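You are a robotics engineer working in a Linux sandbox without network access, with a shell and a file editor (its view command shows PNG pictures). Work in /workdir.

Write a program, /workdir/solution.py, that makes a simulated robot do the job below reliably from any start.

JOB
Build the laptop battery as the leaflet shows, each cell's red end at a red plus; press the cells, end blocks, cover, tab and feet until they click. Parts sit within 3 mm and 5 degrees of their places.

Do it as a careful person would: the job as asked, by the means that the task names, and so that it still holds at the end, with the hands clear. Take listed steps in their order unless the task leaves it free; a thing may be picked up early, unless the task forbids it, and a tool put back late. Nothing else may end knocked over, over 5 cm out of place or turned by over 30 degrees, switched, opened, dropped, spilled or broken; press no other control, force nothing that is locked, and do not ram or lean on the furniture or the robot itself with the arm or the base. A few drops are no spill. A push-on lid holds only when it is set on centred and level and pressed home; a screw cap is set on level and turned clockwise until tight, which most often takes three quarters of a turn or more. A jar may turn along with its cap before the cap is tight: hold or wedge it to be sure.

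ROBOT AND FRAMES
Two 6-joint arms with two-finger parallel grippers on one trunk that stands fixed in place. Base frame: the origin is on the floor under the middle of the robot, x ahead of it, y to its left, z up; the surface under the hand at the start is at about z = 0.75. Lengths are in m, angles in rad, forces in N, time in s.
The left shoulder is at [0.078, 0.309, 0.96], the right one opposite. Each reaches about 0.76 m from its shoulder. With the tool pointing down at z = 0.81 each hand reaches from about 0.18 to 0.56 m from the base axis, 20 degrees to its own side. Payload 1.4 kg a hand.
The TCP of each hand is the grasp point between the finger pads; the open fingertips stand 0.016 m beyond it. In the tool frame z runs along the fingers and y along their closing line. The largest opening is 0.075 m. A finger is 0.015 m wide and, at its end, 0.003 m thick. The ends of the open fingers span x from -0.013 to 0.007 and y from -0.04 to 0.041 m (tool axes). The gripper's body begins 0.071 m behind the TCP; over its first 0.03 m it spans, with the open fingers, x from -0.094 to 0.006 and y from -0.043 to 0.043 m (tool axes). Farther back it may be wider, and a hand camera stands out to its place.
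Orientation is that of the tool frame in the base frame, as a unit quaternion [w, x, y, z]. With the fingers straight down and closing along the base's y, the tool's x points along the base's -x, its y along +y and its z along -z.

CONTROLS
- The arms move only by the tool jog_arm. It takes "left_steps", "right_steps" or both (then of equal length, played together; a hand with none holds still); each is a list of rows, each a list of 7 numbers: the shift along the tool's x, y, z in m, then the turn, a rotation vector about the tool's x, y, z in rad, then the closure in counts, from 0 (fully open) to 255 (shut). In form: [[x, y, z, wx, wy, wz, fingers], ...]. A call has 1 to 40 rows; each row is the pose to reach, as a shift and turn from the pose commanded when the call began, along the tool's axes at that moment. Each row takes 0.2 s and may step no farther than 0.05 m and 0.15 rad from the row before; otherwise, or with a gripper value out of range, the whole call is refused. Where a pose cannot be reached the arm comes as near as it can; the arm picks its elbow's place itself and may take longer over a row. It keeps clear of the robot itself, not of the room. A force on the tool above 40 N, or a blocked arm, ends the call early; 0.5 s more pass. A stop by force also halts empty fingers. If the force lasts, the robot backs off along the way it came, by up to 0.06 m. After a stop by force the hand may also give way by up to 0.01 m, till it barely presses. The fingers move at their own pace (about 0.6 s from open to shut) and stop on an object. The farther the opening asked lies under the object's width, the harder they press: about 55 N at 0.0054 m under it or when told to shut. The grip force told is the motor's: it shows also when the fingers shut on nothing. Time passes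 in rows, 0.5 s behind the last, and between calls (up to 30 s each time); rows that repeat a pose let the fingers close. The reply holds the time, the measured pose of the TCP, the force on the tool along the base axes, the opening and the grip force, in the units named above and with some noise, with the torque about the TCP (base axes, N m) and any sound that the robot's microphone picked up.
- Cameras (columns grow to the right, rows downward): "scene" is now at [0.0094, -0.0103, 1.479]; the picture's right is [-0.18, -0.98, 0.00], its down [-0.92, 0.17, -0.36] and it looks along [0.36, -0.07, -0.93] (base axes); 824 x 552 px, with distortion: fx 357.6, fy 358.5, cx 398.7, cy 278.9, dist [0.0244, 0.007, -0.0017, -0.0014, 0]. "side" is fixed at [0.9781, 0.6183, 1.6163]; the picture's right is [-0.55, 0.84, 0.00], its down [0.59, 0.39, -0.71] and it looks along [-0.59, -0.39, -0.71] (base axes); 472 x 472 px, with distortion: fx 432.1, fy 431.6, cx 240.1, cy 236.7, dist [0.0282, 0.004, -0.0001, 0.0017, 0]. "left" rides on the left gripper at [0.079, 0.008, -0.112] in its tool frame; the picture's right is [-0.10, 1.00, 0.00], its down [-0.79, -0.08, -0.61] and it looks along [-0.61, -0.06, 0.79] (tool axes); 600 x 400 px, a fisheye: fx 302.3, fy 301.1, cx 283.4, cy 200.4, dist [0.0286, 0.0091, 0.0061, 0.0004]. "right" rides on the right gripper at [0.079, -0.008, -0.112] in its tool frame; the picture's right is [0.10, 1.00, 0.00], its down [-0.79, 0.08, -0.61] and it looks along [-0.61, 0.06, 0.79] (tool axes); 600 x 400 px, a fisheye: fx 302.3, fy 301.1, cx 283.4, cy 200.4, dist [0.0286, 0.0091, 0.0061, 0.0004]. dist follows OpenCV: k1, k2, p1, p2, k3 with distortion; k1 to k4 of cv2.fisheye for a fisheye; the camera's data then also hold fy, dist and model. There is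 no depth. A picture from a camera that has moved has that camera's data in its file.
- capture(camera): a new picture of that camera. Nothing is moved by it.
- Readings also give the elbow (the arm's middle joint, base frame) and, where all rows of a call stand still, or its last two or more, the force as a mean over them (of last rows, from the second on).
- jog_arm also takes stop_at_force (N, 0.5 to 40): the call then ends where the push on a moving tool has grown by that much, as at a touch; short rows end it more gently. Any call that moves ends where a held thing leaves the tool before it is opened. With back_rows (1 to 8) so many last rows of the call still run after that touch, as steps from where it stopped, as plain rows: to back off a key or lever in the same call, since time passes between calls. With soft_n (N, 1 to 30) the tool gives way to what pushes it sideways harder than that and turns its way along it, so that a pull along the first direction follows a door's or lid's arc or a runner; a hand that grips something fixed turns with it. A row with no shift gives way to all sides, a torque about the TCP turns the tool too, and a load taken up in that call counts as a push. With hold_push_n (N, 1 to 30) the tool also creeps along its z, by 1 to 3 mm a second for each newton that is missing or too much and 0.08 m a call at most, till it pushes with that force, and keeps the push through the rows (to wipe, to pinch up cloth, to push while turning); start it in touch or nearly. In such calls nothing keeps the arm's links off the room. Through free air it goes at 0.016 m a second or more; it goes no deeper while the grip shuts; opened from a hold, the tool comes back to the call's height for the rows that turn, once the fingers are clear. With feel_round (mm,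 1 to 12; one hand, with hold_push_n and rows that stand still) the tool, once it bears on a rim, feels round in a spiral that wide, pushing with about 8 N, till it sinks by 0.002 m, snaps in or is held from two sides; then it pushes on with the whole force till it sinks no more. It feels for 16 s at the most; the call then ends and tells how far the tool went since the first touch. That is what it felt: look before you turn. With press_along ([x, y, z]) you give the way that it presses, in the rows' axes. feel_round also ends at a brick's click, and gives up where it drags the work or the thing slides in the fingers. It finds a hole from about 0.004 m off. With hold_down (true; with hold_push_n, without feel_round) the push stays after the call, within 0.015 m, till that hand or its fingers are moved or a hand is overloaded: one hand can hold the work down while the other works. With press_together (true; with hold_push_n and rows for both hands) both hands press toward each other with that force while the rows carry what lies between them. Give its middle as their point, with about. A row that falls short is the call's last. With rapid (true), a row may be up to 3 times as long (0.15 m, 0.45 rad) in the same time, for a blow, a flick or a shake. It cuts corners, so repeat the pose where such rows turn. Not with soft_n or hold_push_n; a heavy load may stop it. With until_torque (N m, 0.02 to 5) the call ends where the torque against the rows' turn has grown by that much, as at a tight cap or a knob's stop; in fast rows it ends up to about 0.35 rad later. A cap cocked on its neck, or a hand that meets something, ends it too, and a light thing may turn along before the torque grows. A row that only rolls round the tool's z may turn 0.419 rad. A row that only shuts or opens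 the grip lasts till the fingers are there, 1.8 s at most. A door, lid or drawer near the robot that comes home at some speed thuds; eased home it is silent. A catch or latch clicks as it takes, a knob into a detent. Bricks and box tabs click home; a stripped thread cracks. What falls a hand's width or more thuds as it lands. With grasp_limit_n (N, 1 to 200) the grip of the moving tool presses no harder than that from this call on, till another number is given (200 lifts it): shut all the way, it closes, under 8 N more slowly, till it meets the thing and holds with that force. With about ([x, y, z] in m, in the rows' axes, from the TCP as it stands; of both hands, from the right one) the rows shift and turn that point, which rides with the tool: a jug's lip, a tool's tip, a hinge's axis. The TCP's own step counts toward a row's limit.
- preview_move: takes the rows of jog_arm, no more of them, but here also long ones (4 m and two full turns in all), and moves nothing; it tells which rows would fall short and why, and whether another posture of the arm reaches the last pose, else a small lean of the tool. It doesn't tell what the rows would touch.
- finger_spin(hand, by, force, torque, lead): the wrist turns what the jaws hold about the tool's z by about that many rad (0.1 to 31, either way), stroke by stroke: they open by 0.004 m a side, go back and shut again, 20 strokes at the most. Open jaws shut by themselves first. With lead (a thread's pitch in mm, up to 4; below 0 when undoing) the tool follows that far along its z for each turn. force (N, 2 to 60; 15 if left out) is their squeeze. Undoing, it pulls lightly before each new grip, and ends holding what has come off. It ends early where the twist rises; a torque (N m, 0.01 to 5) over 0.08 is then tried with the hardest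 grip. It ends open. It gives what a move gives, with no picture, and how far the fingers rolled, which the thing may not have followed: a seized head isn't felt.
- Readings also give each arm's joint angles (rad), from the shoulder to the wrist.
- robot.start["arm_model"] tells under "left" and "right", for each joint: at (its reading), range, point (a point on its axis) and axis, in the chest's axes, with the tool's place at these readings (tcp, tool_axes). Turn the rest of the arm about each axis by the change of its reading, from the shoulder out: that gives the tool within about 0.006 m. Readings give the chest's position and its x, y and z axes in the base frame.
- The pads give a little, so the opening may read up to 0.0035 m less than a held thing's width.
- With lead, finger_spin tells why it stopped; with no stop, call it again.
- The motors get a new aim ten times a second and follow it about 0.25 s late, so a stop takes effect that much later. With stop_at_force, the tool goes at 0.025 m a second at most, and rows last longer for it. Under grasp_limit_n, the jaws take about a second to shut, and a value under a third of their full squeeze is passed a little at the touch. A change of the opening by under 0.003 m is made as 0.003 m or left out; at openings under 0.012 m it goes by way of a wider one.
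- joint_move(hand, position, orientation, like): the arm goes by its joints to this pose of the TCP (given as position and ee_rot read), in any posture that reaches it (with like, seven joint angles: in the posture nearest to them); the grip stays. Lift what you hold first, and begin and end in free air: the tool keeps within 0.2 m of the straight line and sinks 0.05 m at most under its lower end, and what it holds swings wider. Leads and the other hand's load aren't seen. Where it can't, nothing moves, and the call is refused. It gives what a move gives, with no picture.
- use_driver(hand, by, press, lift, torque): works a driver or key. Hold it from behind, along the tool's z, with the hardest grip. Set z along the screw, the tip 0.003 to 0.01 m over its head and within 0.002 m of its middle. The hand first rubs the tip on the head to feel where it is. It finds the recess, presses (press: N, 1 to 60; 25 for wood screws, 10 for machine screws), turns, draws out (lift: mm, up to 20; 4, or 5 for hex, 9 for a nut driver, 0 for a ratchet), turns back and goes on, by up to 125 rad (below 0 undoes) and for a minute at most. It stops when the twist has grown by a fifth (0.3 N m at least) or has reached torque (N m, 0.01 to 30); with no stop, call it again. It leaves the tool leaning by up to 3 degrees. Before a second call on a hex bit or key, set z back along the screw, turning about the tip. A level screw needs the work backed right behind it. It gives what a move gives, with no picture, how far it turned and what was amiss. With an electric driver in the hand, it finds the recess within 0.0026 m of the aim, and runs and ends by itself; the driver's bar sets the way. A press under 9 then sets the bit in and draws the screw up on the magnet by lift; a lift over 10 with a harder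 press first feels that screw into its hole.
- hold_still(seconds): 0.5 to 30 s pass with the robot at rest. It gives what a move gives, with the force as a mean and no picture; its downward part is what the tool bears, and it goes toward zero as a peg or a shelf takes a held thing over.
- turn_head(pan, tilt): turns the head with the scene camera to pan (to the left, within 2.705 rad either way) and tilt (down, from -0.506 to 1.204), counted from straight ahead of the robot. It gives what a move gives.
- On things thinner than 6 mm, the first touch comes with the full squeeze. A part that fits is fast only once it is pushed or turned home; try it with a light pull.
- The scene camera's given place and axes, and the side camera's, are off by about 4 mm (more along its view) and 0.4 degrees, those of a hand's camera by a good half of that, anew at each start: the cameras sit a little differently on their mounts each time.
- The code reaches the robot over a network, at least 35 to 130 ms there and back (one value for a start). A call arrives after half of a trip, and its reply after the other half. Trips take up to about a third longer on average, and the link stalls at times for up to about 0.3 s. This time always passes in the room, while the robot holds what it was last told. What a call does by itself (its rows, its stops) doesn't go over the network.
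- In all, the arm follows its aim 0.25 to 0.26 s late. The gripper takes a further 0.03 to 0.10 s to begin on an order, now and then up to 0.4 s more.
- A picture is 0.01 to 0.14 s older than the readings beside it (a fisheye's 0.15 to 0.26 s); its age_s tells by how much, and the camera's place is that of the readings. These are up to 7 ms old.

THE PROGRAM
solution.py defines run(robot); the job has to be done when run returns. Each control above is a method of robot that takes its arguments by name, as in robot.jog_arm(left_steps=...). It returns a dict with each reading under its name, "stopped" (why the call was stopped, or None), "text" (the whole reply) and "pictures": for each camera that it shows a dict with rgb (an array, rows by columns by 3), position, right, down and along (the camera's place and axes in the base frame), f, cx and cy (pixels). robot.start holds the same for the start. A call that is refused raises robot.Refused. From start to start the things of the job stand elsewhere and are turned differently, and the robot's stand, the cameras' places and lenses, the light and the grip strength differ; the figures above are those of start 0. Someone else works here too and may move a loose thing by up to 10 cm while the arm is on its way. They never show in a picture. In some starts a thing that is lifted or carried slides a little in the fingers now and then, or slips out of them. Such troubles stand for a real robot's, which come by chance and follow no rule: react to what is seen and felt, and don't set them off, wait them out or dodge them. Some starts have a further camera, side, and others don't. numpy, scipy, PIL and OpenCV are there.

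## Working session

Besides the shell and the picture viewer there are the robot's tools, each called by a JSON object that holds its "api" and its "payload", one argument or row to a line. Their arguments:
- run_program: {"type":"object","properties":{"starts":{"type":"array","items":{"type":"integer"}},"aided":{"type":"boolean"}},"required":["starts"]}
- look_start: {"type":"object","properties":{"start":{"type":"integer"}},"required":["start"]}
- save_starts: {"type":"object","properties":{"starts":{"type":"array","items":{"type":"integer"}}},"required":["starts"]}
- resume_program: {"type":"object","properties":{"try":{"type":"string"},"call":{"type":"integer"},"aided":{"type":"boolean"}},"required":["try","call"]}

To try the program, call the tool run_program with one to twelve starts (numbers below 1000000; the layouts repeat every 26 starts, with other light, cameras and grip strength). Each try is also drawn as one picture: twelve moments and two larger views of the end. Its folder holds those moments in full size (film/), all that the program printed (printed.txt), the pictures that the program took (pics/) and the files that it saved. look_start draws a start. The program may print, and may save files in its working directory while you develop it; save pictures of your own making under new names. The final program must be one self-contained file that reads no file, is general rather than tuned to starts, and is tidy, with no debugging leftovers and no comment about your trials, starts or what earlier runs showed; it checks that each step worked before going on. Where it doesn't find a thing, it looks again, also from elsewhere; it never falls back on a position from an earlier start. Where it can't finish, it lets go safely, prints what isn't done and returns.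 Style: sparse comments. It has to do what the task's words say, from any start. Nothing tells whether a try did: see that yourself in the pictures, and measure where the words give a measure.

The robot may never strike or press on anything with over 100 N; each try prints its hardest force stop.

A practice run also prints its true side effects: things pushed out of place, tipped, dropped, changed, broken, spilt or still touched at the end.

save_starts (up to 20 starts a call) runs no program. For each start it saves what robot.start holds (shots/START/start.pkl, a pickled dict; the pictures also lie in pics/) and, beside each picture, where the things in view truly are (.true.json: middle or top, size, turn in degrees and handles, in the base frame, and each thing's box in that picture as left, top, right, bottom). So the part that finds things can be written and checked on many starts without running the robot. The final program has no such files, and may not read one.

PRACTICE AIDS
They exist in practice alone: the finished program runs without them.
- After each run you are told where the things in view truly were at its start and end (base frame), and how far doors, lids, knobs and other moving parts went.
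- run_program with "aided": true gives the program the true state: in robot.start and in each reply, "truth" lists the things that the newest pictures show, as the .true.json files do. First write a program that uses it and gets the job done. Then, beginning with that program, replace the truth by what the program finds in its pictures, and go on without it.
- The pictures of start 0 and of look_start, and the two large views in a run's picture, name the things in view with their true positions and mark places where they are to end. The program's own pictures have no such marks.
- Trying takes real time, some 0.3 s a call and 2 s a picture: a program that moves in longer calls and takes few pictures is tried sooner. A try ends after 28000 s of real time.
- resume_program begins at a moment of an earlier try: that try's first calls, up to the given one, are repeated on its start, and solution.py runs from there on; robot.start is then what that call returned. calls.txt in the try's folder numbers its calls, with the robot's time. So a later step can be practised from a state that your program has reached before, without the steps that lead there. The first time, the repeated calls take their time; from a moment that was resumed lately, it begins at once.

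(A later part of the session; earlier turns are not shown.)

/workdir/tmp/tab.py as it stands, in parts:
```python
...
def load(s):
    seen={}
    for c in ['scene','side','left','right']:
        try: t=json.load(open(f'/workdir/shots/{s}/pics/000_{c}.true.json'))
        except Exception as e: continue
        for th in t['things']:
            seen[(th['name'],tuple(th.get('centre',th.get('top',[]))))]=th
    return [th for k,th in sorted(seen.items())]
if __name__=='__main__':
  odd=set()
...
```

{"api": "run_program", "payload": {
  "starts": [4],
  "aided": true
}}

```text
start 4: the program ran to its end; ended at 21 s after 27 calls; force stops 0; side effects: none; picture: runs/004_start4/film.png
truly, at the start (base frame, m): red protection board middle [0.629, -0.16, 0.769], turned -89.0 degrees; yellow thermal cutout middle [0.578, -0.222, 0.769], turned -21.0 degrees; green round cell middle [0.396, 0.284, 0.769], turned -76.0 degrees; green round cell middle [0.418, 0.19, 0.769], turned 104.0 degrees; green round cell middle [0.452, 0.297, 0.769], turned 104.0 degrees; green round cell middle [0.475, 0.204, 0.769], turned -76.0 degrees; green round cell middle [0.54, 0.33, 0.769], turned -109.0 degrees; green round cell middle [0.531, 0.217, 0.769], turned -76.0 degrees; blue contact block middle [0.411, -0.064, 0.762], turned -104.0 degrees; white charge gauge middle [0.476, -0.178, 0.767], turned 107.0 degrees; black battery cover middle [0.461, 0.013, 0.768], turned -76.0 degrees; orange release tab middle [0.559, -0.338, 0.755], turned -18.0 degrees; grey battery foot middle [0.651, -0.004, 0.758], turned -80.0 degrees; grey battery foot middle [0.686, -0.316, 0.755], turned -133.0 degrees; battery leaflet middle [0.419, 0.605, 0.883], turned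 -56.0 degrees; ins key middle [0.599, 0.362, 0.774], slid to -0.0 (shut 0.0, open 0.002)
truly, at the end (base frame, m): red protection board middle [0.629, -0.16, 0.769], turned -89.0 degrees; yellow thermal cutout middle [0.578, -0.222, 0.769], turned -21.0 degrees; green round cell middle [0.396, 0.284, 0.769], turned -76.0 degrees; green round cell middle [0.418, 0.19, 0.769], turned 104.0 degrees; green round cell middle [0.452, 0.297, 0.769], turned 104.0 degrees; green round cell middle [0.475, 0.204, 0.769], turned -76.0 degrees; green round cell middle [0.54, 0.33, 0.769], turned -109.0 degrees; green round cell middle [0.531, 0.217, 0.769], turned -76.0 degrees; blue contact block middle [0.411, -0.064, 0.762], turned -104.0 degrees; white charge gauge middle [0.476, -0.178, 0.767], turned 107.0 degrees; black battery cover middle [0.461, 0.013, 0.768], turned -76.0 degrees; orange release tab middle [0.559, -0.338, 0.755], turned -18.0 degrees; grey battery foot middle [0.651, -0.004, 0.758], turned -80.0 degrees; grey battery foot middle [0.686, -0.316, 0.755], turned -133.0 degrees; battery leaflet middle [0.419, 0.605, 0.883], turned -56.0 degrees; orange paste spreader middle [0.628, 0.681, 0.753], turned 21.0 degrees
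truly, parts that move: ins key slides from 0 (shut) to 2 (open) mm: -0 at the start, -0 to -0 on the way, -0 at the end; top key slides from 0 (shut) to 2 (open) mm: -0 at the start, -0 to -0 on the way, -0 at the end; pgup key slides from 0 (shut) to 2 (open) mm: -0 at the start, -0 to -0 on the way, -0 at the end; back key slides from 0 (shut) to 2 (open) mm: -0 at the start, -0 to -0 on the way, -0 at the end; end key slides from 0 (shut) to 2 (open) mm: -0 at the start, -0 to -0 on the way, -0 at the end
nd cell', 'centre': [0.396, 0.284, 0.769], 'size': [0.065, 0.018, 0.018], 'yaw': -76.0, 'tilt': 2, 'foot_top_z': [0.76, 0.778]}, {'name': 'green round cell', 'centre': [0.418, 0.19, 0.769], 'size': [0.065, 0.018, 0.018], 'yaw': 104.0, 'tilt': 2, 'foot_top_z': [0.76, 0.778]}, {'name': 'green round cell', 'centre': [0.452, 0.297, 0.769], 'size': [0.065, 0.018, 0.018], 'yaw': 104.0, 'tilt': 2, 'foot_top_z': [0.76, 0.778]}, {'name': 'green round cell', 'centre': [0.475, 0.204, 0.769], 'size': [0.065, 0.018, 0.018], 'yaw': -76.0, 'tilt': 2, 'foot_top_z': [0.76, 0.778]}, {'name': 'green round cell', 'centre': [0.54, 0.33, 0.769], 'size': [0.065, 0.018, 0.018], 'yaw': -109.0, 'tilt': 11, 'foot_top_z': [0.758, 0.78]}, {'name': 'green round cell', 'centre': [0.531, 0.217, 0.769], 'size': [0.065, 0.018, 0.018], 'yaw': -76.0, 'tilt': 2, 'foot_top_z': [0.76, 0.778]}, {'name': 'blue contact block', 'centre': [0.411, -0.064, 0.762], 'size': [0.02, 0.036, 0.015], 'yaw': -104.0, 'tilt': 17, 'foot_top_z': [0.75, 0.775]}, {'name': 'white charge gauge', 'centre': [0.476, -0.178, 0.767], 'size': [0.02, 0.03, 0.015], 'yaw': 107.0, 'tilt': 0, 'foot_top_z': [0.76, 0.775]}, {'name': 'black battery cover', 'centre': [0.461, 0.013, 0.768], 'size': [0.268, 0.059, 0.016], 'yaw': -76.0, 'tilt':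 0, 'foot_top_z': [0.76, 0.776]}, {'name': 'orange release tab', 'centre': [0.559, -0.338, 0.755], 'size': [0.026, 0.014, 0.01], 'yaw': -18.0, 'tilt': 0, 'foot_top_z': [0.75, 0.76]}, {'name': 'grey battery foot', 'centre': [0.651, -0.004, 0.758], 'size': [0.016, 0.026, 0.011], 'yaw': -80.0, 'tilt': 90, 'foot_top_z': [0.75, 0.766]}, {'name': 'grey battery foot', 'centre': [0.686, -0.316, 0.755], 'size': [0.016, 0.026, 0.011], 'yaw': -133.0, 'tilt': 0, 'foot_top_z': [0.75, 0.761]}, {'name': 'battery leaflet', 'centre': [0.419, 0.605, 0.883], 'size': [0.42, 0.193, 0.265], 'yaw': -56.0, 'tilt': 0, 'foot_top_z': [0.75, 1.015]}]
[0.4277, 0.4539, 1.0027] [0.43200437 0.45696323 1.003     ] None
[0.3898, 0.4313, 0.9051] [0.39884287 0.43459551 0.913     ] None
[0.3683, 0.4173, 0.8435] [0.37894597 0.42117488 0.843     ] None
[0.3574, 0.5688, 1.0069] [0.35930929 0.56473811 1.003     ] None
[0.319, 0.5372, 0.9072] [0.32614779 0.54237039 0.913     ] None
[0.301, 0.5238, 0.8462] [0.30625089 0.52894977 0.843     ] None
[0.2857, 0.6771, 1.0051] [0.28661422 0.672513   1.003     ] None
[0.2486, 0.6418, 0.9031] [0.25345271 0.65014528 0.913     ] None
[0.2302, 0.6309, 0.8461] [0.23355581 0.63672465 0.843     ] None
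```

```bash
cd /workdir; ls -R runs/004_start4; cut -c1-600 runs/004_start4/printed.txt | head -120; cut -c1-200 runs/004_start4/calls.txt
```

```text
runs/004_start4:
calls.txt
film
film.png
pics
printed.txt
solution.py

runs/004_start4/film:
00_0s.png
01_0s.png
02_4s.png
03_4s.png
04_10s.png
05_10s.png
06_16s.png
07_16s.png
08_21s.png
09_21s.png
10_21s.png
11_21s.png

runs/004_start4/pics:
000_left.json
000_left.png
000_right.json
000_right.png
000_scene.json
000_scene.png
000_side.json
000_side.png
006_scene.json
006_scene.png
008_left.json
008_left.png
010_left.json
010_left.png
012_left.json
012_left.png
016_left.json
016_left.png
018_left.json
018_left.png
020_left.json
020_left.png
024_left.json
024_left.png
026_left.json
026_left.png
028_left.json
028_left.png
['Refused', 'start']
dict_keys(['stopped', 'text', 'time_s', 'left_position', 'left_ee_rot', 'left_ft_force', 'left_torque', 'left_grip_width', 'left_gripper_force', 'left_joint angles', 'left_elbow', 'right_position', 'right_ee_rot', 'right_ft_force', 'right_torque', 'right_grip_width', 'right_gripper_force', 'right_joint angles', 'right_elbow', 'chest position', 'chest axes', 'head pan, tilt', 'truth', 'pictures', 'arm_model'])
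dict_keys(['stopped', 'text', 'time_s', 'left_position', 'left_ee_rot', 'left_ft_force', 'left_torque', 'left_grip_width', 'left_gripper_force', 'left_joint angles', 'left_elbow', 'right_position', 'right_ee_rot', 'right_ft_force', 'right_torque', 'right_grip_width', 'right_gripper_force', 'right_joint angles', 'right_elbow', "right joints allow a turn about the tool's z of", 'chest position', 'chest axes', 'head pan, tilt', 'truth', 'pictures']) []
time_s: 0.8
left_position: [0.2514, 0.4777, 0.9696]
left_ee_rot: [-0.004, -0.005, 1.0, 0.003]
left_ft_force: [-0.1, -0.2, -0.3]
left_torque: [0.0, 0.0, -0.03]
left_grip_width: 0.0751
left_gripper_force: 0.1
left_joint angles: [-0.642, 0.091, 0.0, 1.773, 1.281, 1.581, -0.632]
left_elbow: [0.0952, 0.3261, 1.223]
right_position: [0.2524, -0.4513, 0.9943]
right_ee_rot: [-0.001, 0.008, 1.0, -0.006]
right_ft_force: [-0.9, 1.2, -2.7]
right_torque: [-0.09, -0.09, -0.06]
right_grip_width: 0.0751
right_gripper_force: 0.0
right_joint angles: [-0.565, 0.03, 0.0, 1.738, 1.368, 1.581, -0.55]
right_elbow: [0.0842, -0.3149, 1.2241]
right joints allow a turn about the tool's z of: [2.793, -1.396]
chest position: [-0.0001, -0.0, 0.9599]
chest axes: [[1.0, 0.0, 0.0001], [0.0, 1.0, 0.0], [-0.0001, 0.0, 1.0]]
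head pan, tilt: [0.265, 0.852]

0.48166370391845703
dict_keys(['stopped', 'text', 'every row is in reach', 'truth', 'pictures']) []
every row is in reach

dict_keys(['stopped', 'text', 'right hand would fall short', 'truth', 'pictures']) []
right hand would fall short: row 1 (row 1: joint 4 at its end (1 is at the shoulder); short by 0.861 m and 0.0 rad; no clear posture reaches the last pose from here)

dict_keys(['stopped', 'text', 'time_s', 'left_position', 'left_ee_rot', 'left_ft_force', 'left_torque', 'left_grip_width', 'left_gripper_force', 'left_joint angles', 'left_elbow', 'right_position', 'right_ee_rot', 'right_ft_force', 'right_torque', 'right_grip_width', 'right_gripper_force', 'right_joint angles', 'right_elbow', "left joints allow a turn about the tool's z of", 'chest position', 'chest axes', 'head pan, tilt', 'truth', 'pictures']) []
time_s: 2.4
left_position: [0.1546, 0.4056, 1.002]
left_ee_rot: [0.006, -0.002, 1.0, 0.01]
left_ft_force: [0.2, 2.0, 3.2]
left_torque: [0.07, -0.08, -0.02]
left_grip_width: 0.0751
left_gripper_force: 0.0
left_joint angles: [-0.642, -0.389, 0.0, 2.047, 1.461, 1.581, -0.641]
left_elbow: [-0.0039, 0.2519, 1.204]
right_position: [0.2489, -0.4495, 0.9952]
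right_ee_rot: [-0.007, 0.003, 1.0, -0.001]
right_ft_force: [-1.1, 1.5, -3.4]
right_torque: [-0.07, -0.01, -0.04]
right_grip_width: 0.0751
right_gripper_force: 0.0
right_joint angles: [-0.565, 0.028, 0.0, 1.738, 1.386, 1.58, -0.56]
right_elbow: [0.0831, -0.3151, 1.2241]
left joints allow a turn about the tool's z of: [0.873, -2.443]
chest position: [-0.0001, -0.0, 0.9599]
chest axes: [[1.0, 0.0, 0.0], [0.0, 1.0, 0.0], [0.0, 0.0, 1.0]]
head pan, tilt: [0.265, 0.852]

dict_keys(['stopped', 'text', 'time_s', 'left_position', 'left_ee_rot', 'left_ft_force', 'left_torque', 'left_grip_width', 'left_gripper_force', 'left_joint angles', 'left_elbow', 'right_position', 'right_ee_rot', 'right_ft_force', 'right_torque', 'right_grip_width', 'right_gripper_force', 'right_joint angles', 'right_elbow', 'chest position', 'chest axes', 'head pan, tilt', 'truth', 'pictures']) []
time_s: 3.8
left_position: [0.1529, 0.4043, 1.0018]
left_ee_rot: [0.003, -0.002, 1.0, 0.008]
left_ft_force: [0.2, 2.5, 1.9]
left_torque: [0.08, -0.03, -0.01]
left_grip_width: 0.0751
left_gripper_force: 0.0
left_joint angles: [-0.642, -0.389, 0.0, 2.049, 1.468, 1.581, -0.641]
left_elbow: [-0.0039, 0.2519, 1.204]
right_position: [0.2488, -0.4495, 0.9952]
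right_ee_rot: [-0.007, 0.003, 1.0, -0.001]
right_ft_force: [-0.3, 2.3, -3.3]
right_torque: [-0.06, -0.01, -0.07]
right_grip_width: 0.0751
right_gripper_force: 0.1
right_joint angles: [-0.565, 0.028, 0.0, 1.738, 1.386, 1.58, -0.56]
right_elbow: [0.0831, -0.3151, 1.2241]
chest position: [-0.0001, -0.0, 0.9599]
chest axes: [[1.0, 0.0, 0.0], [0.0, 1.0, 0.0], [0.0, 0.0, 1.0]]
head pan, tilt: [0.702, 0.752]

dict_keys(['stopped', 'text', 'taken', 'truth', 'pictures']) ['scene']
taken

[{'name': 'red protection board', 'centre': [0.629, -0.16, 0.769], 'size': [0.12, 0.009, 0.018], 'yaw': -89.0, 'tilt': 0, 'foot_top_z': [0.76, 0.778]}, {'name': 'yellow thermal cutout', 'centre': [0.578, -0.222, 0.769], 'size': [0.03, 0.009, 0.018], 'yaw': -21.0, 'tilt': 0, 'foot_top_z': [0.76, 0.778]}, {'name': 'green round cell', 'centre': [0.396, 0.284, 0.769], 'size': [0.065, 0.018, 0.018], 'yaw': -76.0, 'tilt': 2, 'foot_top_z': [0.76, 0.778]}, {'name': 'green round cell', 'centre': [0.418, 0.19, 0.769], 'size': [0.065, 0.018, 0.018], 'yaw': 104.0, 'tilt': 2, 'foot_top_z': [0.76, 0.778]}, 
[0.4277, 0.4539, 1.0027] [0.43200437 0.45696323 1.003     ] None
[0.3898, 0.4313, 0.9051] [0.39884287 0.43459551 0.913     ] None
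[0.3683, 0.4173, 0.8435] [0.37894597 0.42117488 0.843     ] None
[0.3574, 0.5688, 1.0069] [0.35930929 0.56473811 1.003     ] None
[0.319, 0.5372, 0.9072] [0.32614779 0.54237039 0.913     ] None
[0.301, 0.5238, 0.8462] [0.30625089 0.52894977 0.843     ] None
[0.2857, 0.6771, 1.0051] [0.28661422 0.672513   1.003     ] None
[0.2486, 0.6418, 0.9031] [0.25345271 0.65014528 0.913     ] None
[0.2302, 0.6309, 0.8461] [0.23355581 0.63672465 0.843     ] None
1 0.8 s jog_arm
2 0.9 s preview_move
3 1.0 s preview_move
4 2.4 s jog_arm
5 3.8 s turn_head
6 3.9 s capture
7 6.1 s jog_arm
8 6.4 s capture
9 7.6 s jog_arm
10 7.7 s capture
11 8.7 s jog_arm
12 8.8 s capture
13 10.2 s jog_arm
14 11.7 s jog_arm
15 11.8 s capture
16 13.0 s jog_arm
17 13.1 s capture
18 14.1 s jog_arm
19 14.2 s capture
20 15.6 s jog_arm
21 17.0 s jog_arm
22 17.1 s capture
23 18.3 s jog_arm
24 18.4 s capture
25 19.5 s jog_arm
26 19.6 s capture
27 21.0 s jog_arm
```

```bash
cd /workdir; cat > dev/mont.py <<'E'
import cv2,numpy as np,sys,glob,os
# usage: mont.py out cols scale rot180 files...
out,cols,scale,rot=sys.argv[1],int(sys.argv[2]),float(sys.argv[3]),int(sys.argv[4])
ims=[]
for f in sys.argv[5:]:
    im=cv2.imread(f)
    if rot: im=im[::-1,::-1].copy()
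    im=cv2.resize(im,None,fx=scale,fy=scale,interpolation=cv2.INTER_CUBIC if scale>1 else cv2.INTER_AREA)
    if ims and im.shape!=ims[0].shape: im=cv2.resize(im,ims[0].shape[1::-1])
    cv2.putText(im,os.path.basename(f)[:-4],(4,14),0,0.5,(0,255,255),1)
    ims.append(im)
while len(ims)%cols: ims.append(ims[0]*0)
cv2.imwrite(out,np.vstack([np.hstack(ims[i:i+cols]) for i in range(0,len(ims),cols)]))
E
P=runs/004_start4/pics; python3 dev/mont.py tmp/a.png 3 1 1 $P/024_left.png $P/016_left.png $P/008_left.png $P/026_left.png $P/018_left.png $P/010_left.png $P/028_left.png $P/020_left.png $P/012_left.png
```

```text
(no output)
```

View /workdir/tmp/a.png

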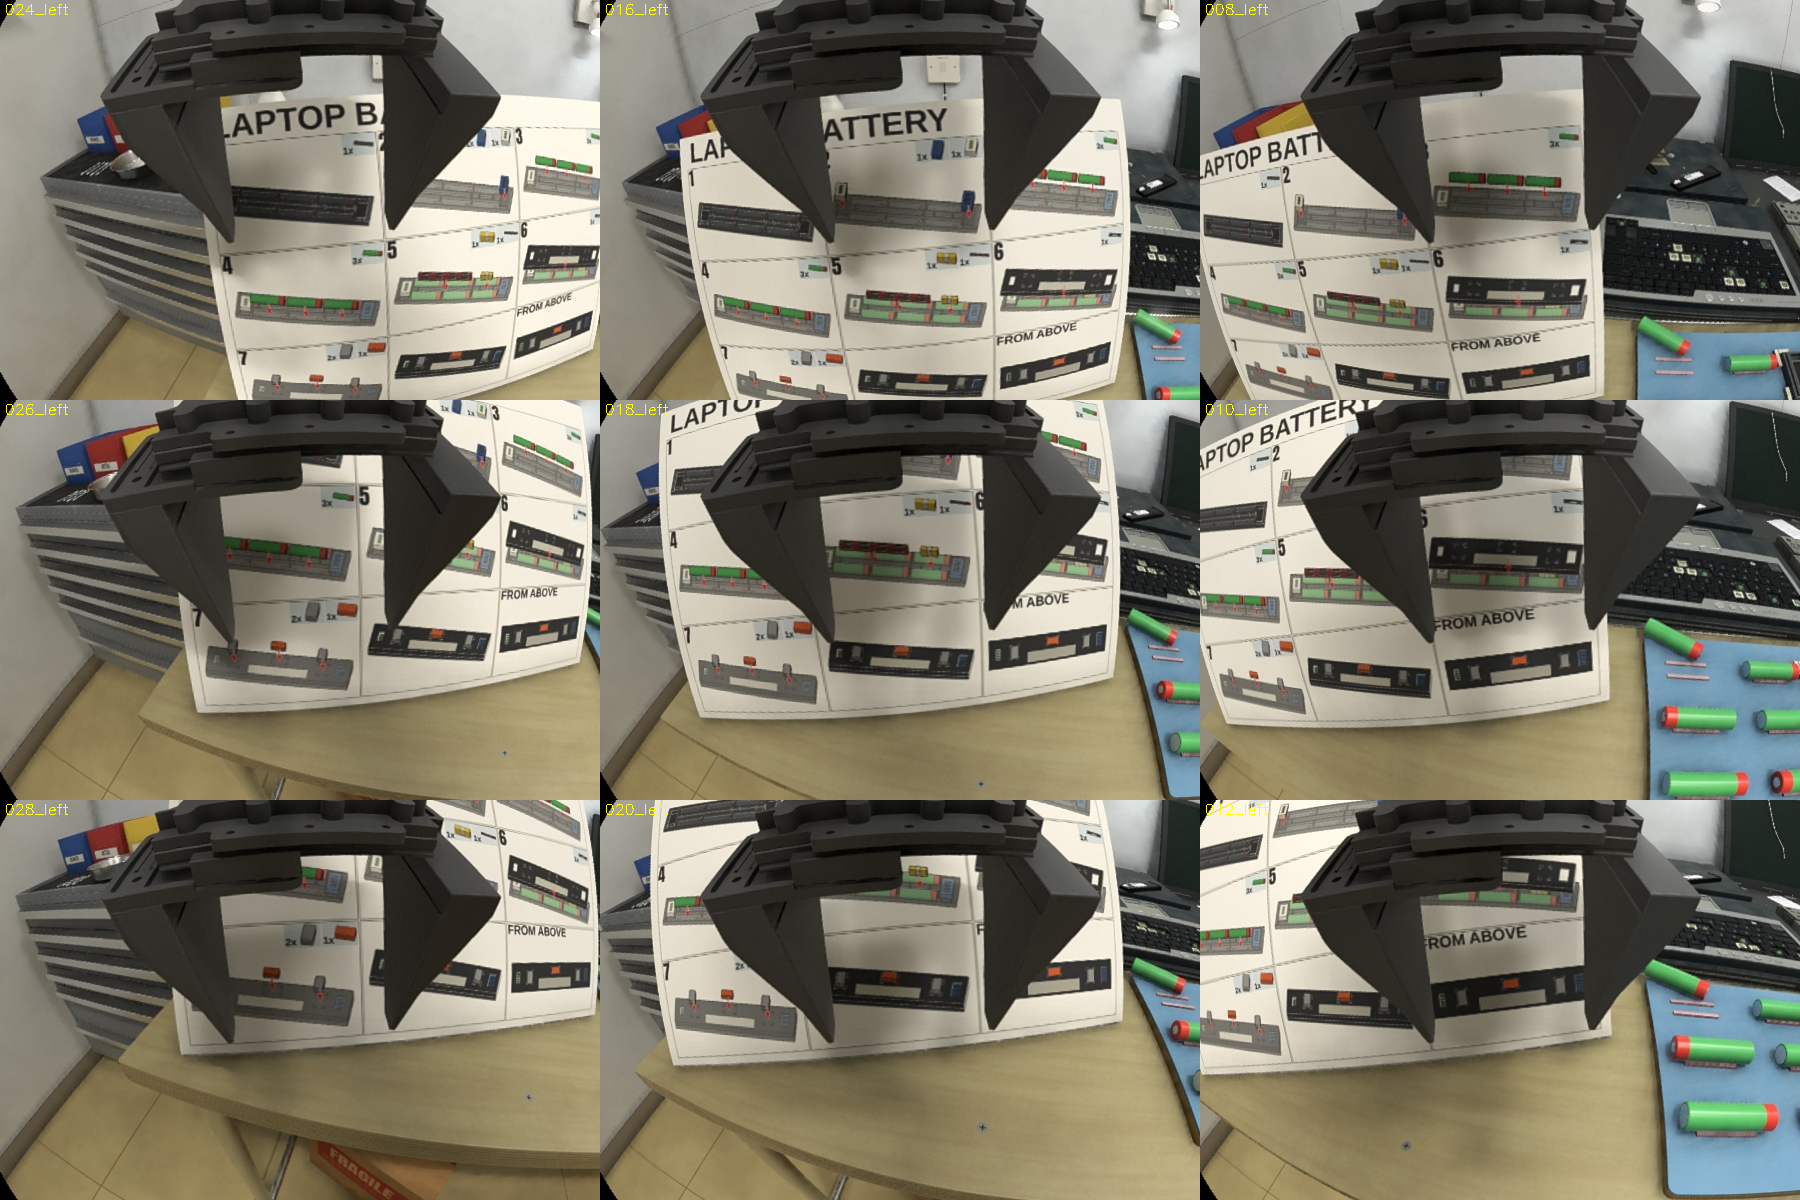

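```bash
cd /workdir; python3 -c "
import cv2,numpy as np
P='runs/004_start4/pics/'
def cr(n,x,y):
    im=cv2.imread(P+n+'_left.png')[::-1,::-1]
    return cv2.resize(im[y-50:y+50,x-90:x+90],None,fx=4.5,fy=4.5,interpolation=cv2.INTER_LANCZOS4)
a=[cr('016',305,190),cr('008',310,180),cr('018',308,145),cr('010',308,145),cr('028',285,175),cr('012',310,175)]
cv2.imwrite('tmp/a.png',np.vstack([np.hstack(a[i:i+2]) for i in (0,2,4)]))
"
```

```text
(no output)
```

View /workdir/tmp/a.png

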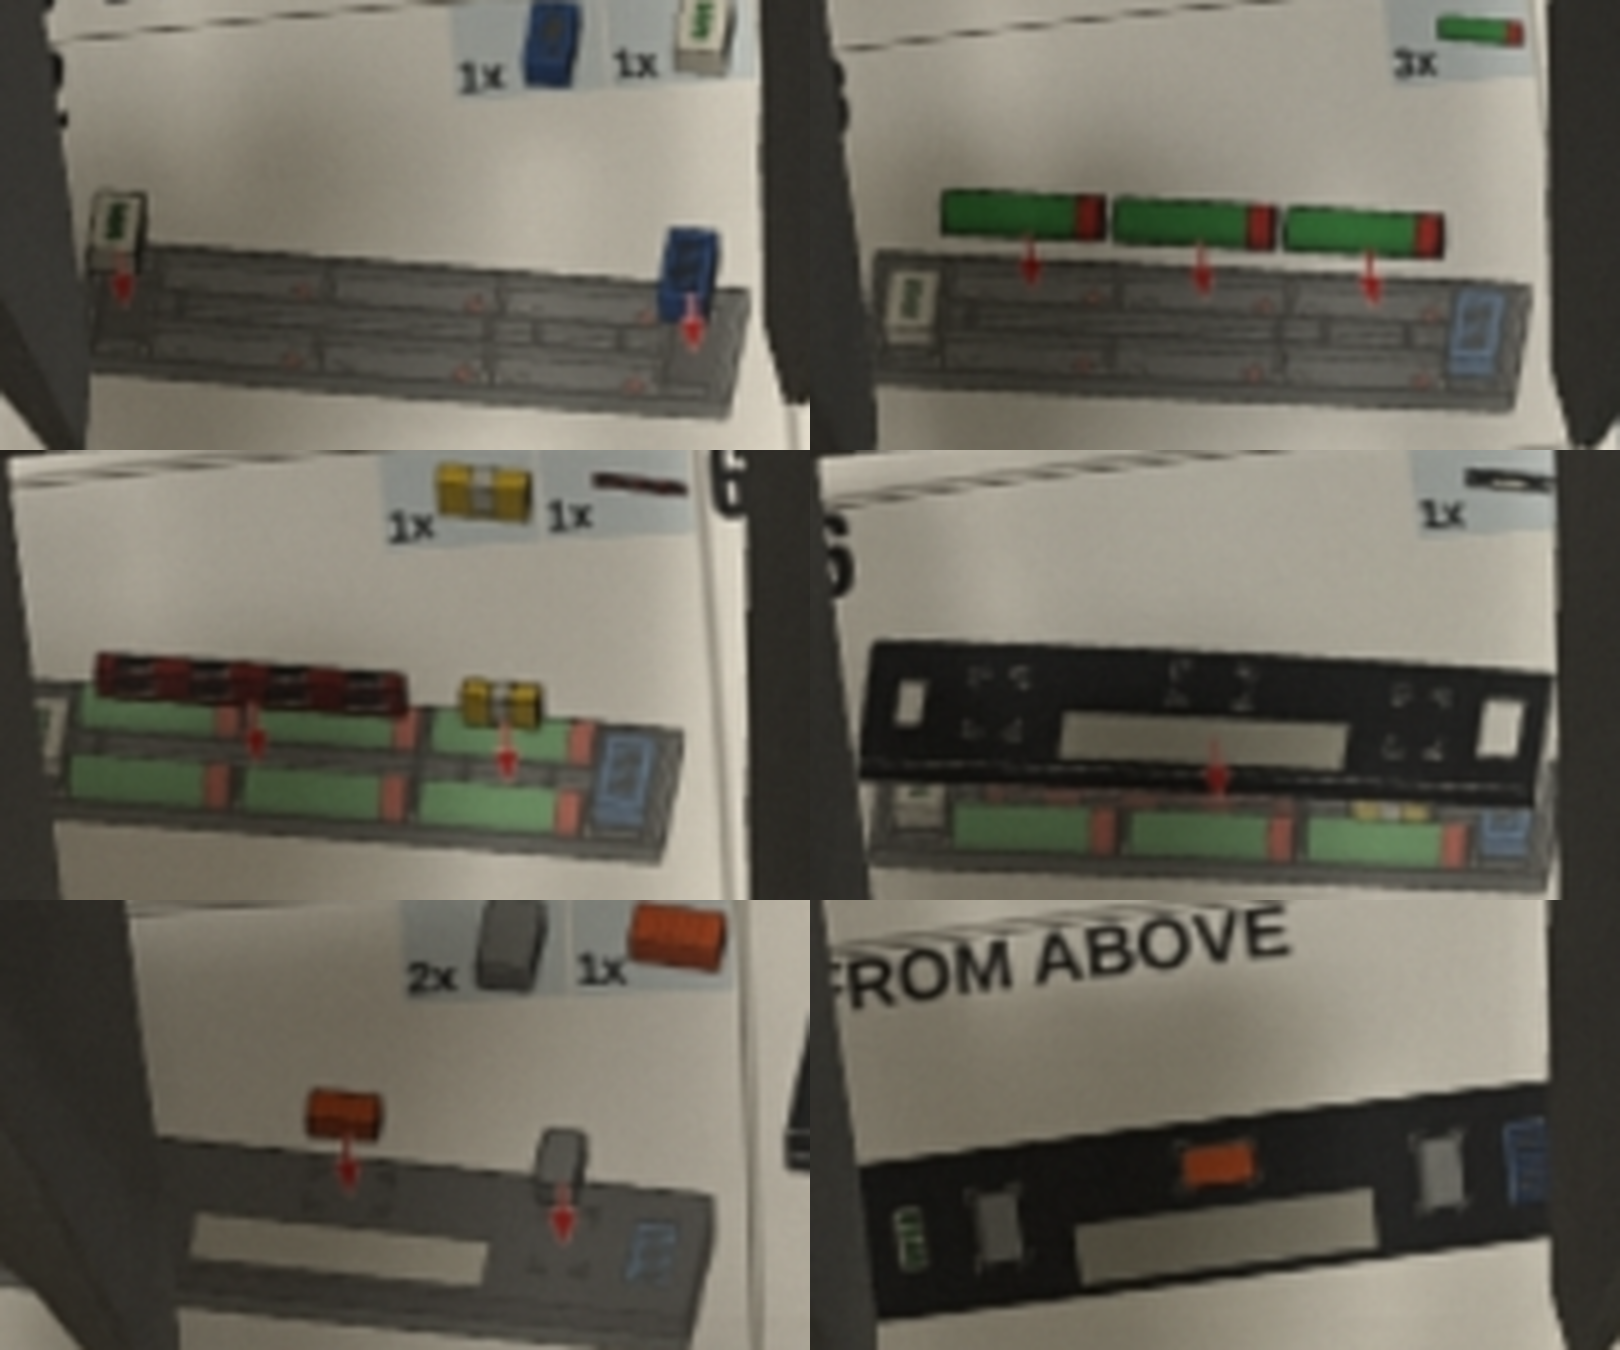

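```bash
cd /workdir; cat > dev/cam.py <<'E'
import numpy as np,cv2,json,pickle
def loadpic(f):
    d=json.load(open(f[:-4]+'.json')); d['rgb']=cv2.imread(f)[:,:,::-1].copy(); return d
def camR(c):
    R=np.array([c['right'],c['down'],c['along']]).T
    u,s,v=np.linalg.svd(R); return u@v
def projc(c,X):
    k=c['dist']; 
    if c['model']=='fisheye':
        r=np.hypot(X[...,0],X[...,1]); th=np.arctan2(r,X[...,2]); t2=th*th
        s=th*(1+t2*(k[0]+t2*(k[1]+t2*(k[2]+t2*k[3]))))/np.maximum(r,1e-9)
        x,y=X[...,0]*s,X[...,1]*s
    else:
        a,b=X[...,0]/X[...,2],X[...,1]/X[...,2]; r2=a*a+b*b; s=1+r2*(k[0]+r2*(k[1]+r2*k[4]))
        x=a*s+2*k[2]*a*b+k[3]*(r2+2*a*a); y=b*s+k[2]*(r2+2*b*b)+2*k[3]*a*b
    return np.stack([c['f']*x+c['cx'],c['fy']*y+c['cy']],-1)
def proj(c,P): return projc(c,(np.asarray(P)-np.array(c['position']))@camR(c))
def ortho(c,o,u,v,w,h,res):
    a,b=np.meshgrid(np.arange(-w/2,w/2,res),np.arange(h/2,-h/2,-res))
    P=np.array(o)+a[...,None]*np.array(u)+b[...,None]*np.array(v)
    m=proj(c,P).astype(np.float32)
    return cv2.remap(c['rgb'],m[...,0],m[...,1],cv2.INTER_CUBIC)
E
cat > tmp/t.py <<'E'
import sys; sys.path+=['dev','tmp']
from cam import *; from tab import load
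# shell pose from the cells that lie in their cradles
def shell(s):
    T=load(s)
    sh=[t for t in T if 'shell' in t['name']]
    if sh: return np.array(sh[0]['centre']),np.radians(sh[0]['yaw'])
    l=[t for t in T if 'leaflet' in t['name']][0]
    a=np.radians(l['yaw']-20); 
    a0=np.radians(-76); d=np.array([0.558,0.037])-[0.419,0.605]; c,s_=np.cos(a-a0),np.sin(a-a0)
    return np.r_[np.array(l['centre'][:2])+[c*d[0]-s_*d[1],s_*d[0]+c*d[1]],0.768],a
if __name__=='__main__':
  ims=[]
  for s in range(26):
    o,a=shell(s); u=np.array([np.cos(a),np.sin(a),0]); v=np.array([-np.sin(a),np.cos(a),0])
    print(s,o.round(3),np.degrees(a).round(), [(t['name'].split()[-1][:4],int(1000*(np.array(t['centre'])-o)@u),int(1000*(np.array(t['centre'])-o)@v)) for t in load(s) if 'size' in t and t['tilt']!=2 and t['name'].split()[-1] not in ('shell','leaflet')and 'mat' not in t['name']])
    im=ortho(loadpic(f'shots/{s}/pics/000_scene.png'),o-[0,0,0.006]-0.04*v+0.02*u,u,v,0.9,0.36,0.0017)[:,:,::-1].copy()
    cv2.putText(im,str(s),(4,14),0,0.5,(0,0,255),2); ims.append(im)
  ims.append(ims[0]*0)
  cv2.imwrite('tmp/a.png',np.vstack([np.hstack(ims[i:i+3]) for i in range(0,27,3)]))
E
python3 tmp/t.py
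```

```text
0 [ 0.459 -0.038  0.768] -104.0 [('cove', 22, -143), ('bloc', 314, -47), ('foot', 243, -106), ('foot', -22, 60), ('tab', 324, -143), ('boar', 193, 10), ('gaug', 365, -45), ('cuto', 288, 84)]
1 [0.479 0.005 0.768] -88.0 [('cove', 0, -98), ('bloc', 311, -56), ('cell', -180, -129), ('cell', -182, 42), ('foot', -63, -163), ('foot', 187, -46), ('tab', 367, -20), ('boar', 292, 32), ('gaug', 33, -164), ('cuto', 237, -135)]
2 [0.433 0.062 0.768] -89.0 [('cove', 0, -98), ('bloc', 241, 74), ('cell', -184, -60), ('foot', 178, -130), ('foot', 270, -60), ('tab', -7, -166), ('boar', 349, 21), ('gaug', 345, -94), ('cuto', 252, -9)]
3 [0.479 0.034 0.768] -82.0 [('cove', 11, -125), ('bloc', 371, -144), ('cell', -195, 41), ('foot', 183, -137), ('foot', 77, 70), ('tab', 180, -98), ('boar', 233, -35), ('gaug', 347, -64), ('cuto', 258, -155)]
4 [0.558 0.037 0.768] -76.0 [('cove', 0, -99), ('bloc', 62, -167), ('cell', -288, 53), ('foot', 62, 80), ('foot', 373, 38), ('tab', 364, -89), ('boar', 208, 21), ('gaug', 188, -131), ('cuto', 256, -43)]
5 [ 0.447 -0.054  0.768] -90.0 [('cove', 0, -98), ('bloc', 328, -146), ('foot', 147, -158), ('foot', 359, 54), ('tab', 208, -111), ('boar', 235, 30), ('gaug', 340, -42), ('cuto', -16, -163)]
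6 [ 0.568 -0.007  0.768] -85.0 [('cove', 0, -95), ('bloc', 224, -119), ('cell', -169, -125), ('cell', -341, 68), ('foot', 275, -134), ('foot', 234, 0), ('tab', 346, -147), ('boar', 255, 59), ('gaug', 333, -105), ('cuto', 176, -72)]
7 [ 0.42  -0.073  0.768] -95.0 [('cove', 0, -98), ('bloc', 342, -98), ('cell', -265, 52), ('foot', 286, -129), ('foot', 78, 81), ('tab', 212, -126), ('boar', 351, 29), ('gaug', 133, -156), ('cuto', 25, 75)]
8 [0.521 0.039 0.768] -94.0 [('cove', 0, -98), ('bloc', 308, -136), ('cell', -273, -136), ('cell', -283, 74), ('foot', 230, -154), ('foot', 225, -27), ('tab', 17, -175), ('boar', 255, 52), ('gaug', 377, -7), ('cuto', 350, -127)]
9 [ 0.547 -0.084  0.768] -90.0 [('cove', 0, -99), ('bloc', 234, -51), ('cell', -235, 35), ('foot', 93, 69), ('foot', 275, 76), ('tab', 279, -154), ('boar', 137, -170), ('gaug', 381, -48), ('cuto', 335, -71)]
10 [0.472 0.005 0.768] -87.0 [('cove', 0, -98), ('bloc', 352, -26), ('cell', -293, 47), ('foot', 166, 9), ('foot', 148, 83), ('tab', -11, -167), ('boar', 351, -132), ('gaug', 255, 1), ('cuto', 50, -166)]
11 [0.538 0.011 0.768] -93.0 [('cove', 15, -79), ('bloc', 64, 81), ('cell', -265, 64), ('foot', 334, -141), ('foot', 174, -144), ('tab', 389, -105), ('boar', 391, -2), ('gaug', 276, -28), ('cuto', 266, -139)]
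12 [0.489 0.053 0.768] -80.0 [('cove', 10, -105), ('bloc', 202, -33), ('cell', -177, -128), ('cell', -273, 40), ('foot', 386, -100), ('foot', 378, -24), ('tab', 186, -161), ('boar', 321, 17), ('gaug', 372, -145), ('cuto', 82, 79)]
13 [ 0.526 -0.209  0.768] -103.0 [('cove', 85, -122), ('bloc', 381, -17), ('cell', -274, -71), ('cell', -351, 54), ('foot', 375, -138), ('foot', 54, 57), ('tab', 291, -112), ('boar', 342, -8), ('gaug', 309, 37), ('cuto', 294, -173)]
14 [0.458 0.    0.768] -91.0 [('cove', 0, -98), ('bloc', 343, -75), ('cell', -256, -139), ('cell', -277, -66), ('foot', 179, -58), ('foot', 201, -9), ('tab', 379, -153), ('boar', 254, -156), ('gaug', 133, 80), ('cuto', 93, -158)]
15 [0.527 0.111 0.768] -77.0 [('cove', 0, -98), ('bloc', 285, -98), ('foot', 101, -169), ('foot', 311, -143), ('tab', 237, -136), ('boar', 252, 0), ('gaug', 358, -55), ('cuto', 68, 74)]
16 [ 0.414 -0.056  0.768] -102.0 [('cove', 0, -98), ('bloc', 123, 62), ('cell', -265, -138), ('cell', -273, -74), ('cell', -194, -14), ('cell', -196, 51), ('foot', 353, -84), ('foot', 180, 85), ('tab', 370, -147), ('boar', 206, -35), ('gaug', 205, -96), ('cuto', 210, 77)]
17 [0.474 0.014 0.768] -87.0 [('cove', 0, -98), ('bloc', 227, -117), ('cell', -279, 44), ('foot', 360, -71), ('foot', 360, -21), ('tab', 350, -140), ('boar', 261, -1), ('gaug', 175, 77), ('cuto', 54, 55)]
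18 [ 0.568 -0.002  0.768] -84.0 [('cove', 0, -99), ('bloc', 133, 54), ('cell', -297, -104), ('cell', -307, 20), ('cell', -237, 17), ('foot', 162, -173), ('foot', 257, -6), ('tab', 281, -63), ('boar', 348, -8), ('gaug', 198, -59), ('cuto', 355, -129)]
19 [ 0.593 -0.111  0.768] -96.0 [('cove', -2, -92), ('bloc', 331, 28), ('cell', -266, -91), ('cell', -296, 13), ('foot', 279, -33), ('foot', 88, 77), ('tab', 94, -164), ('boar', 327, -130), ('gaug', 340, -74), ('cuto', 175, -64)]
20 [0.461 0.003 0.768] -83.0 [('cove', 0, -97), ('bloc', 276, 68), ('cell', -293, -130), ('cell', -272, -72), ('cell', -315, 38), ('foot', 53, -164), ('foot', 75, 61), ('tab', 199, -126), ('boar', 367, 10), ('gaug', 184, -82), ('cuto', 301, -169)]
21 [ 0.543 -0.126  0.768] -93.0 [('cove', 1, -89), ('bloc', 345, -149), ('cell', -307, -127), ('cell', -193, 45), ('cell', -307, 51), ('foot', 206, -130), ('foot', 356, -10), ('tab', 243, -138), ('boar', 265, 47), ('gaug', 50, -151), ('cuto', 158, -145)]
22 [ 0.542 -0.113  0.768] -99.0 [('cove', 0, -98), ('bloc', 371, 0), ('cell', -260, -65), ('foot', 371, -148), ('foot', 371, -77), ('tab', 176, -155), ('boar', -20, 70), ('gaug', 316, 75), ('cuto', 237, -125)]
23 [0.545 0.104 0.768] -87.0 [('cove', 9, -81), ('bloc', 324, -110), ('cell', -180, -125), ('foot', 387, 18), ('foot', 100, 101), ('tab', 245, -127), ('boar', 191, -87), ('gaug', 365, -27), ('cuto', 376, -72)]
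24 [ 0.455 -0.042  0.768] -89.0 [('cove', 0, -93), ('bloc', 272, -44), ('cell', -267, 57), ('foot', -7, 81), ('foot', 366, 136), ('tab', 218, -119), ('boar', 172, 55), ('gaug', 128, -152), ('cuto', 364, -98)]
25 [ 0.416 -0.068  0.768] -102.0 [('cove', 0, -98), ('bloc', 183, -33), ('foot', 311, -129), ('foot', -14, -167), ('tab', 58, -161), ('boar', 99, 83), ('gaug', 205, 60), ('cuto', 167, -144)]
```

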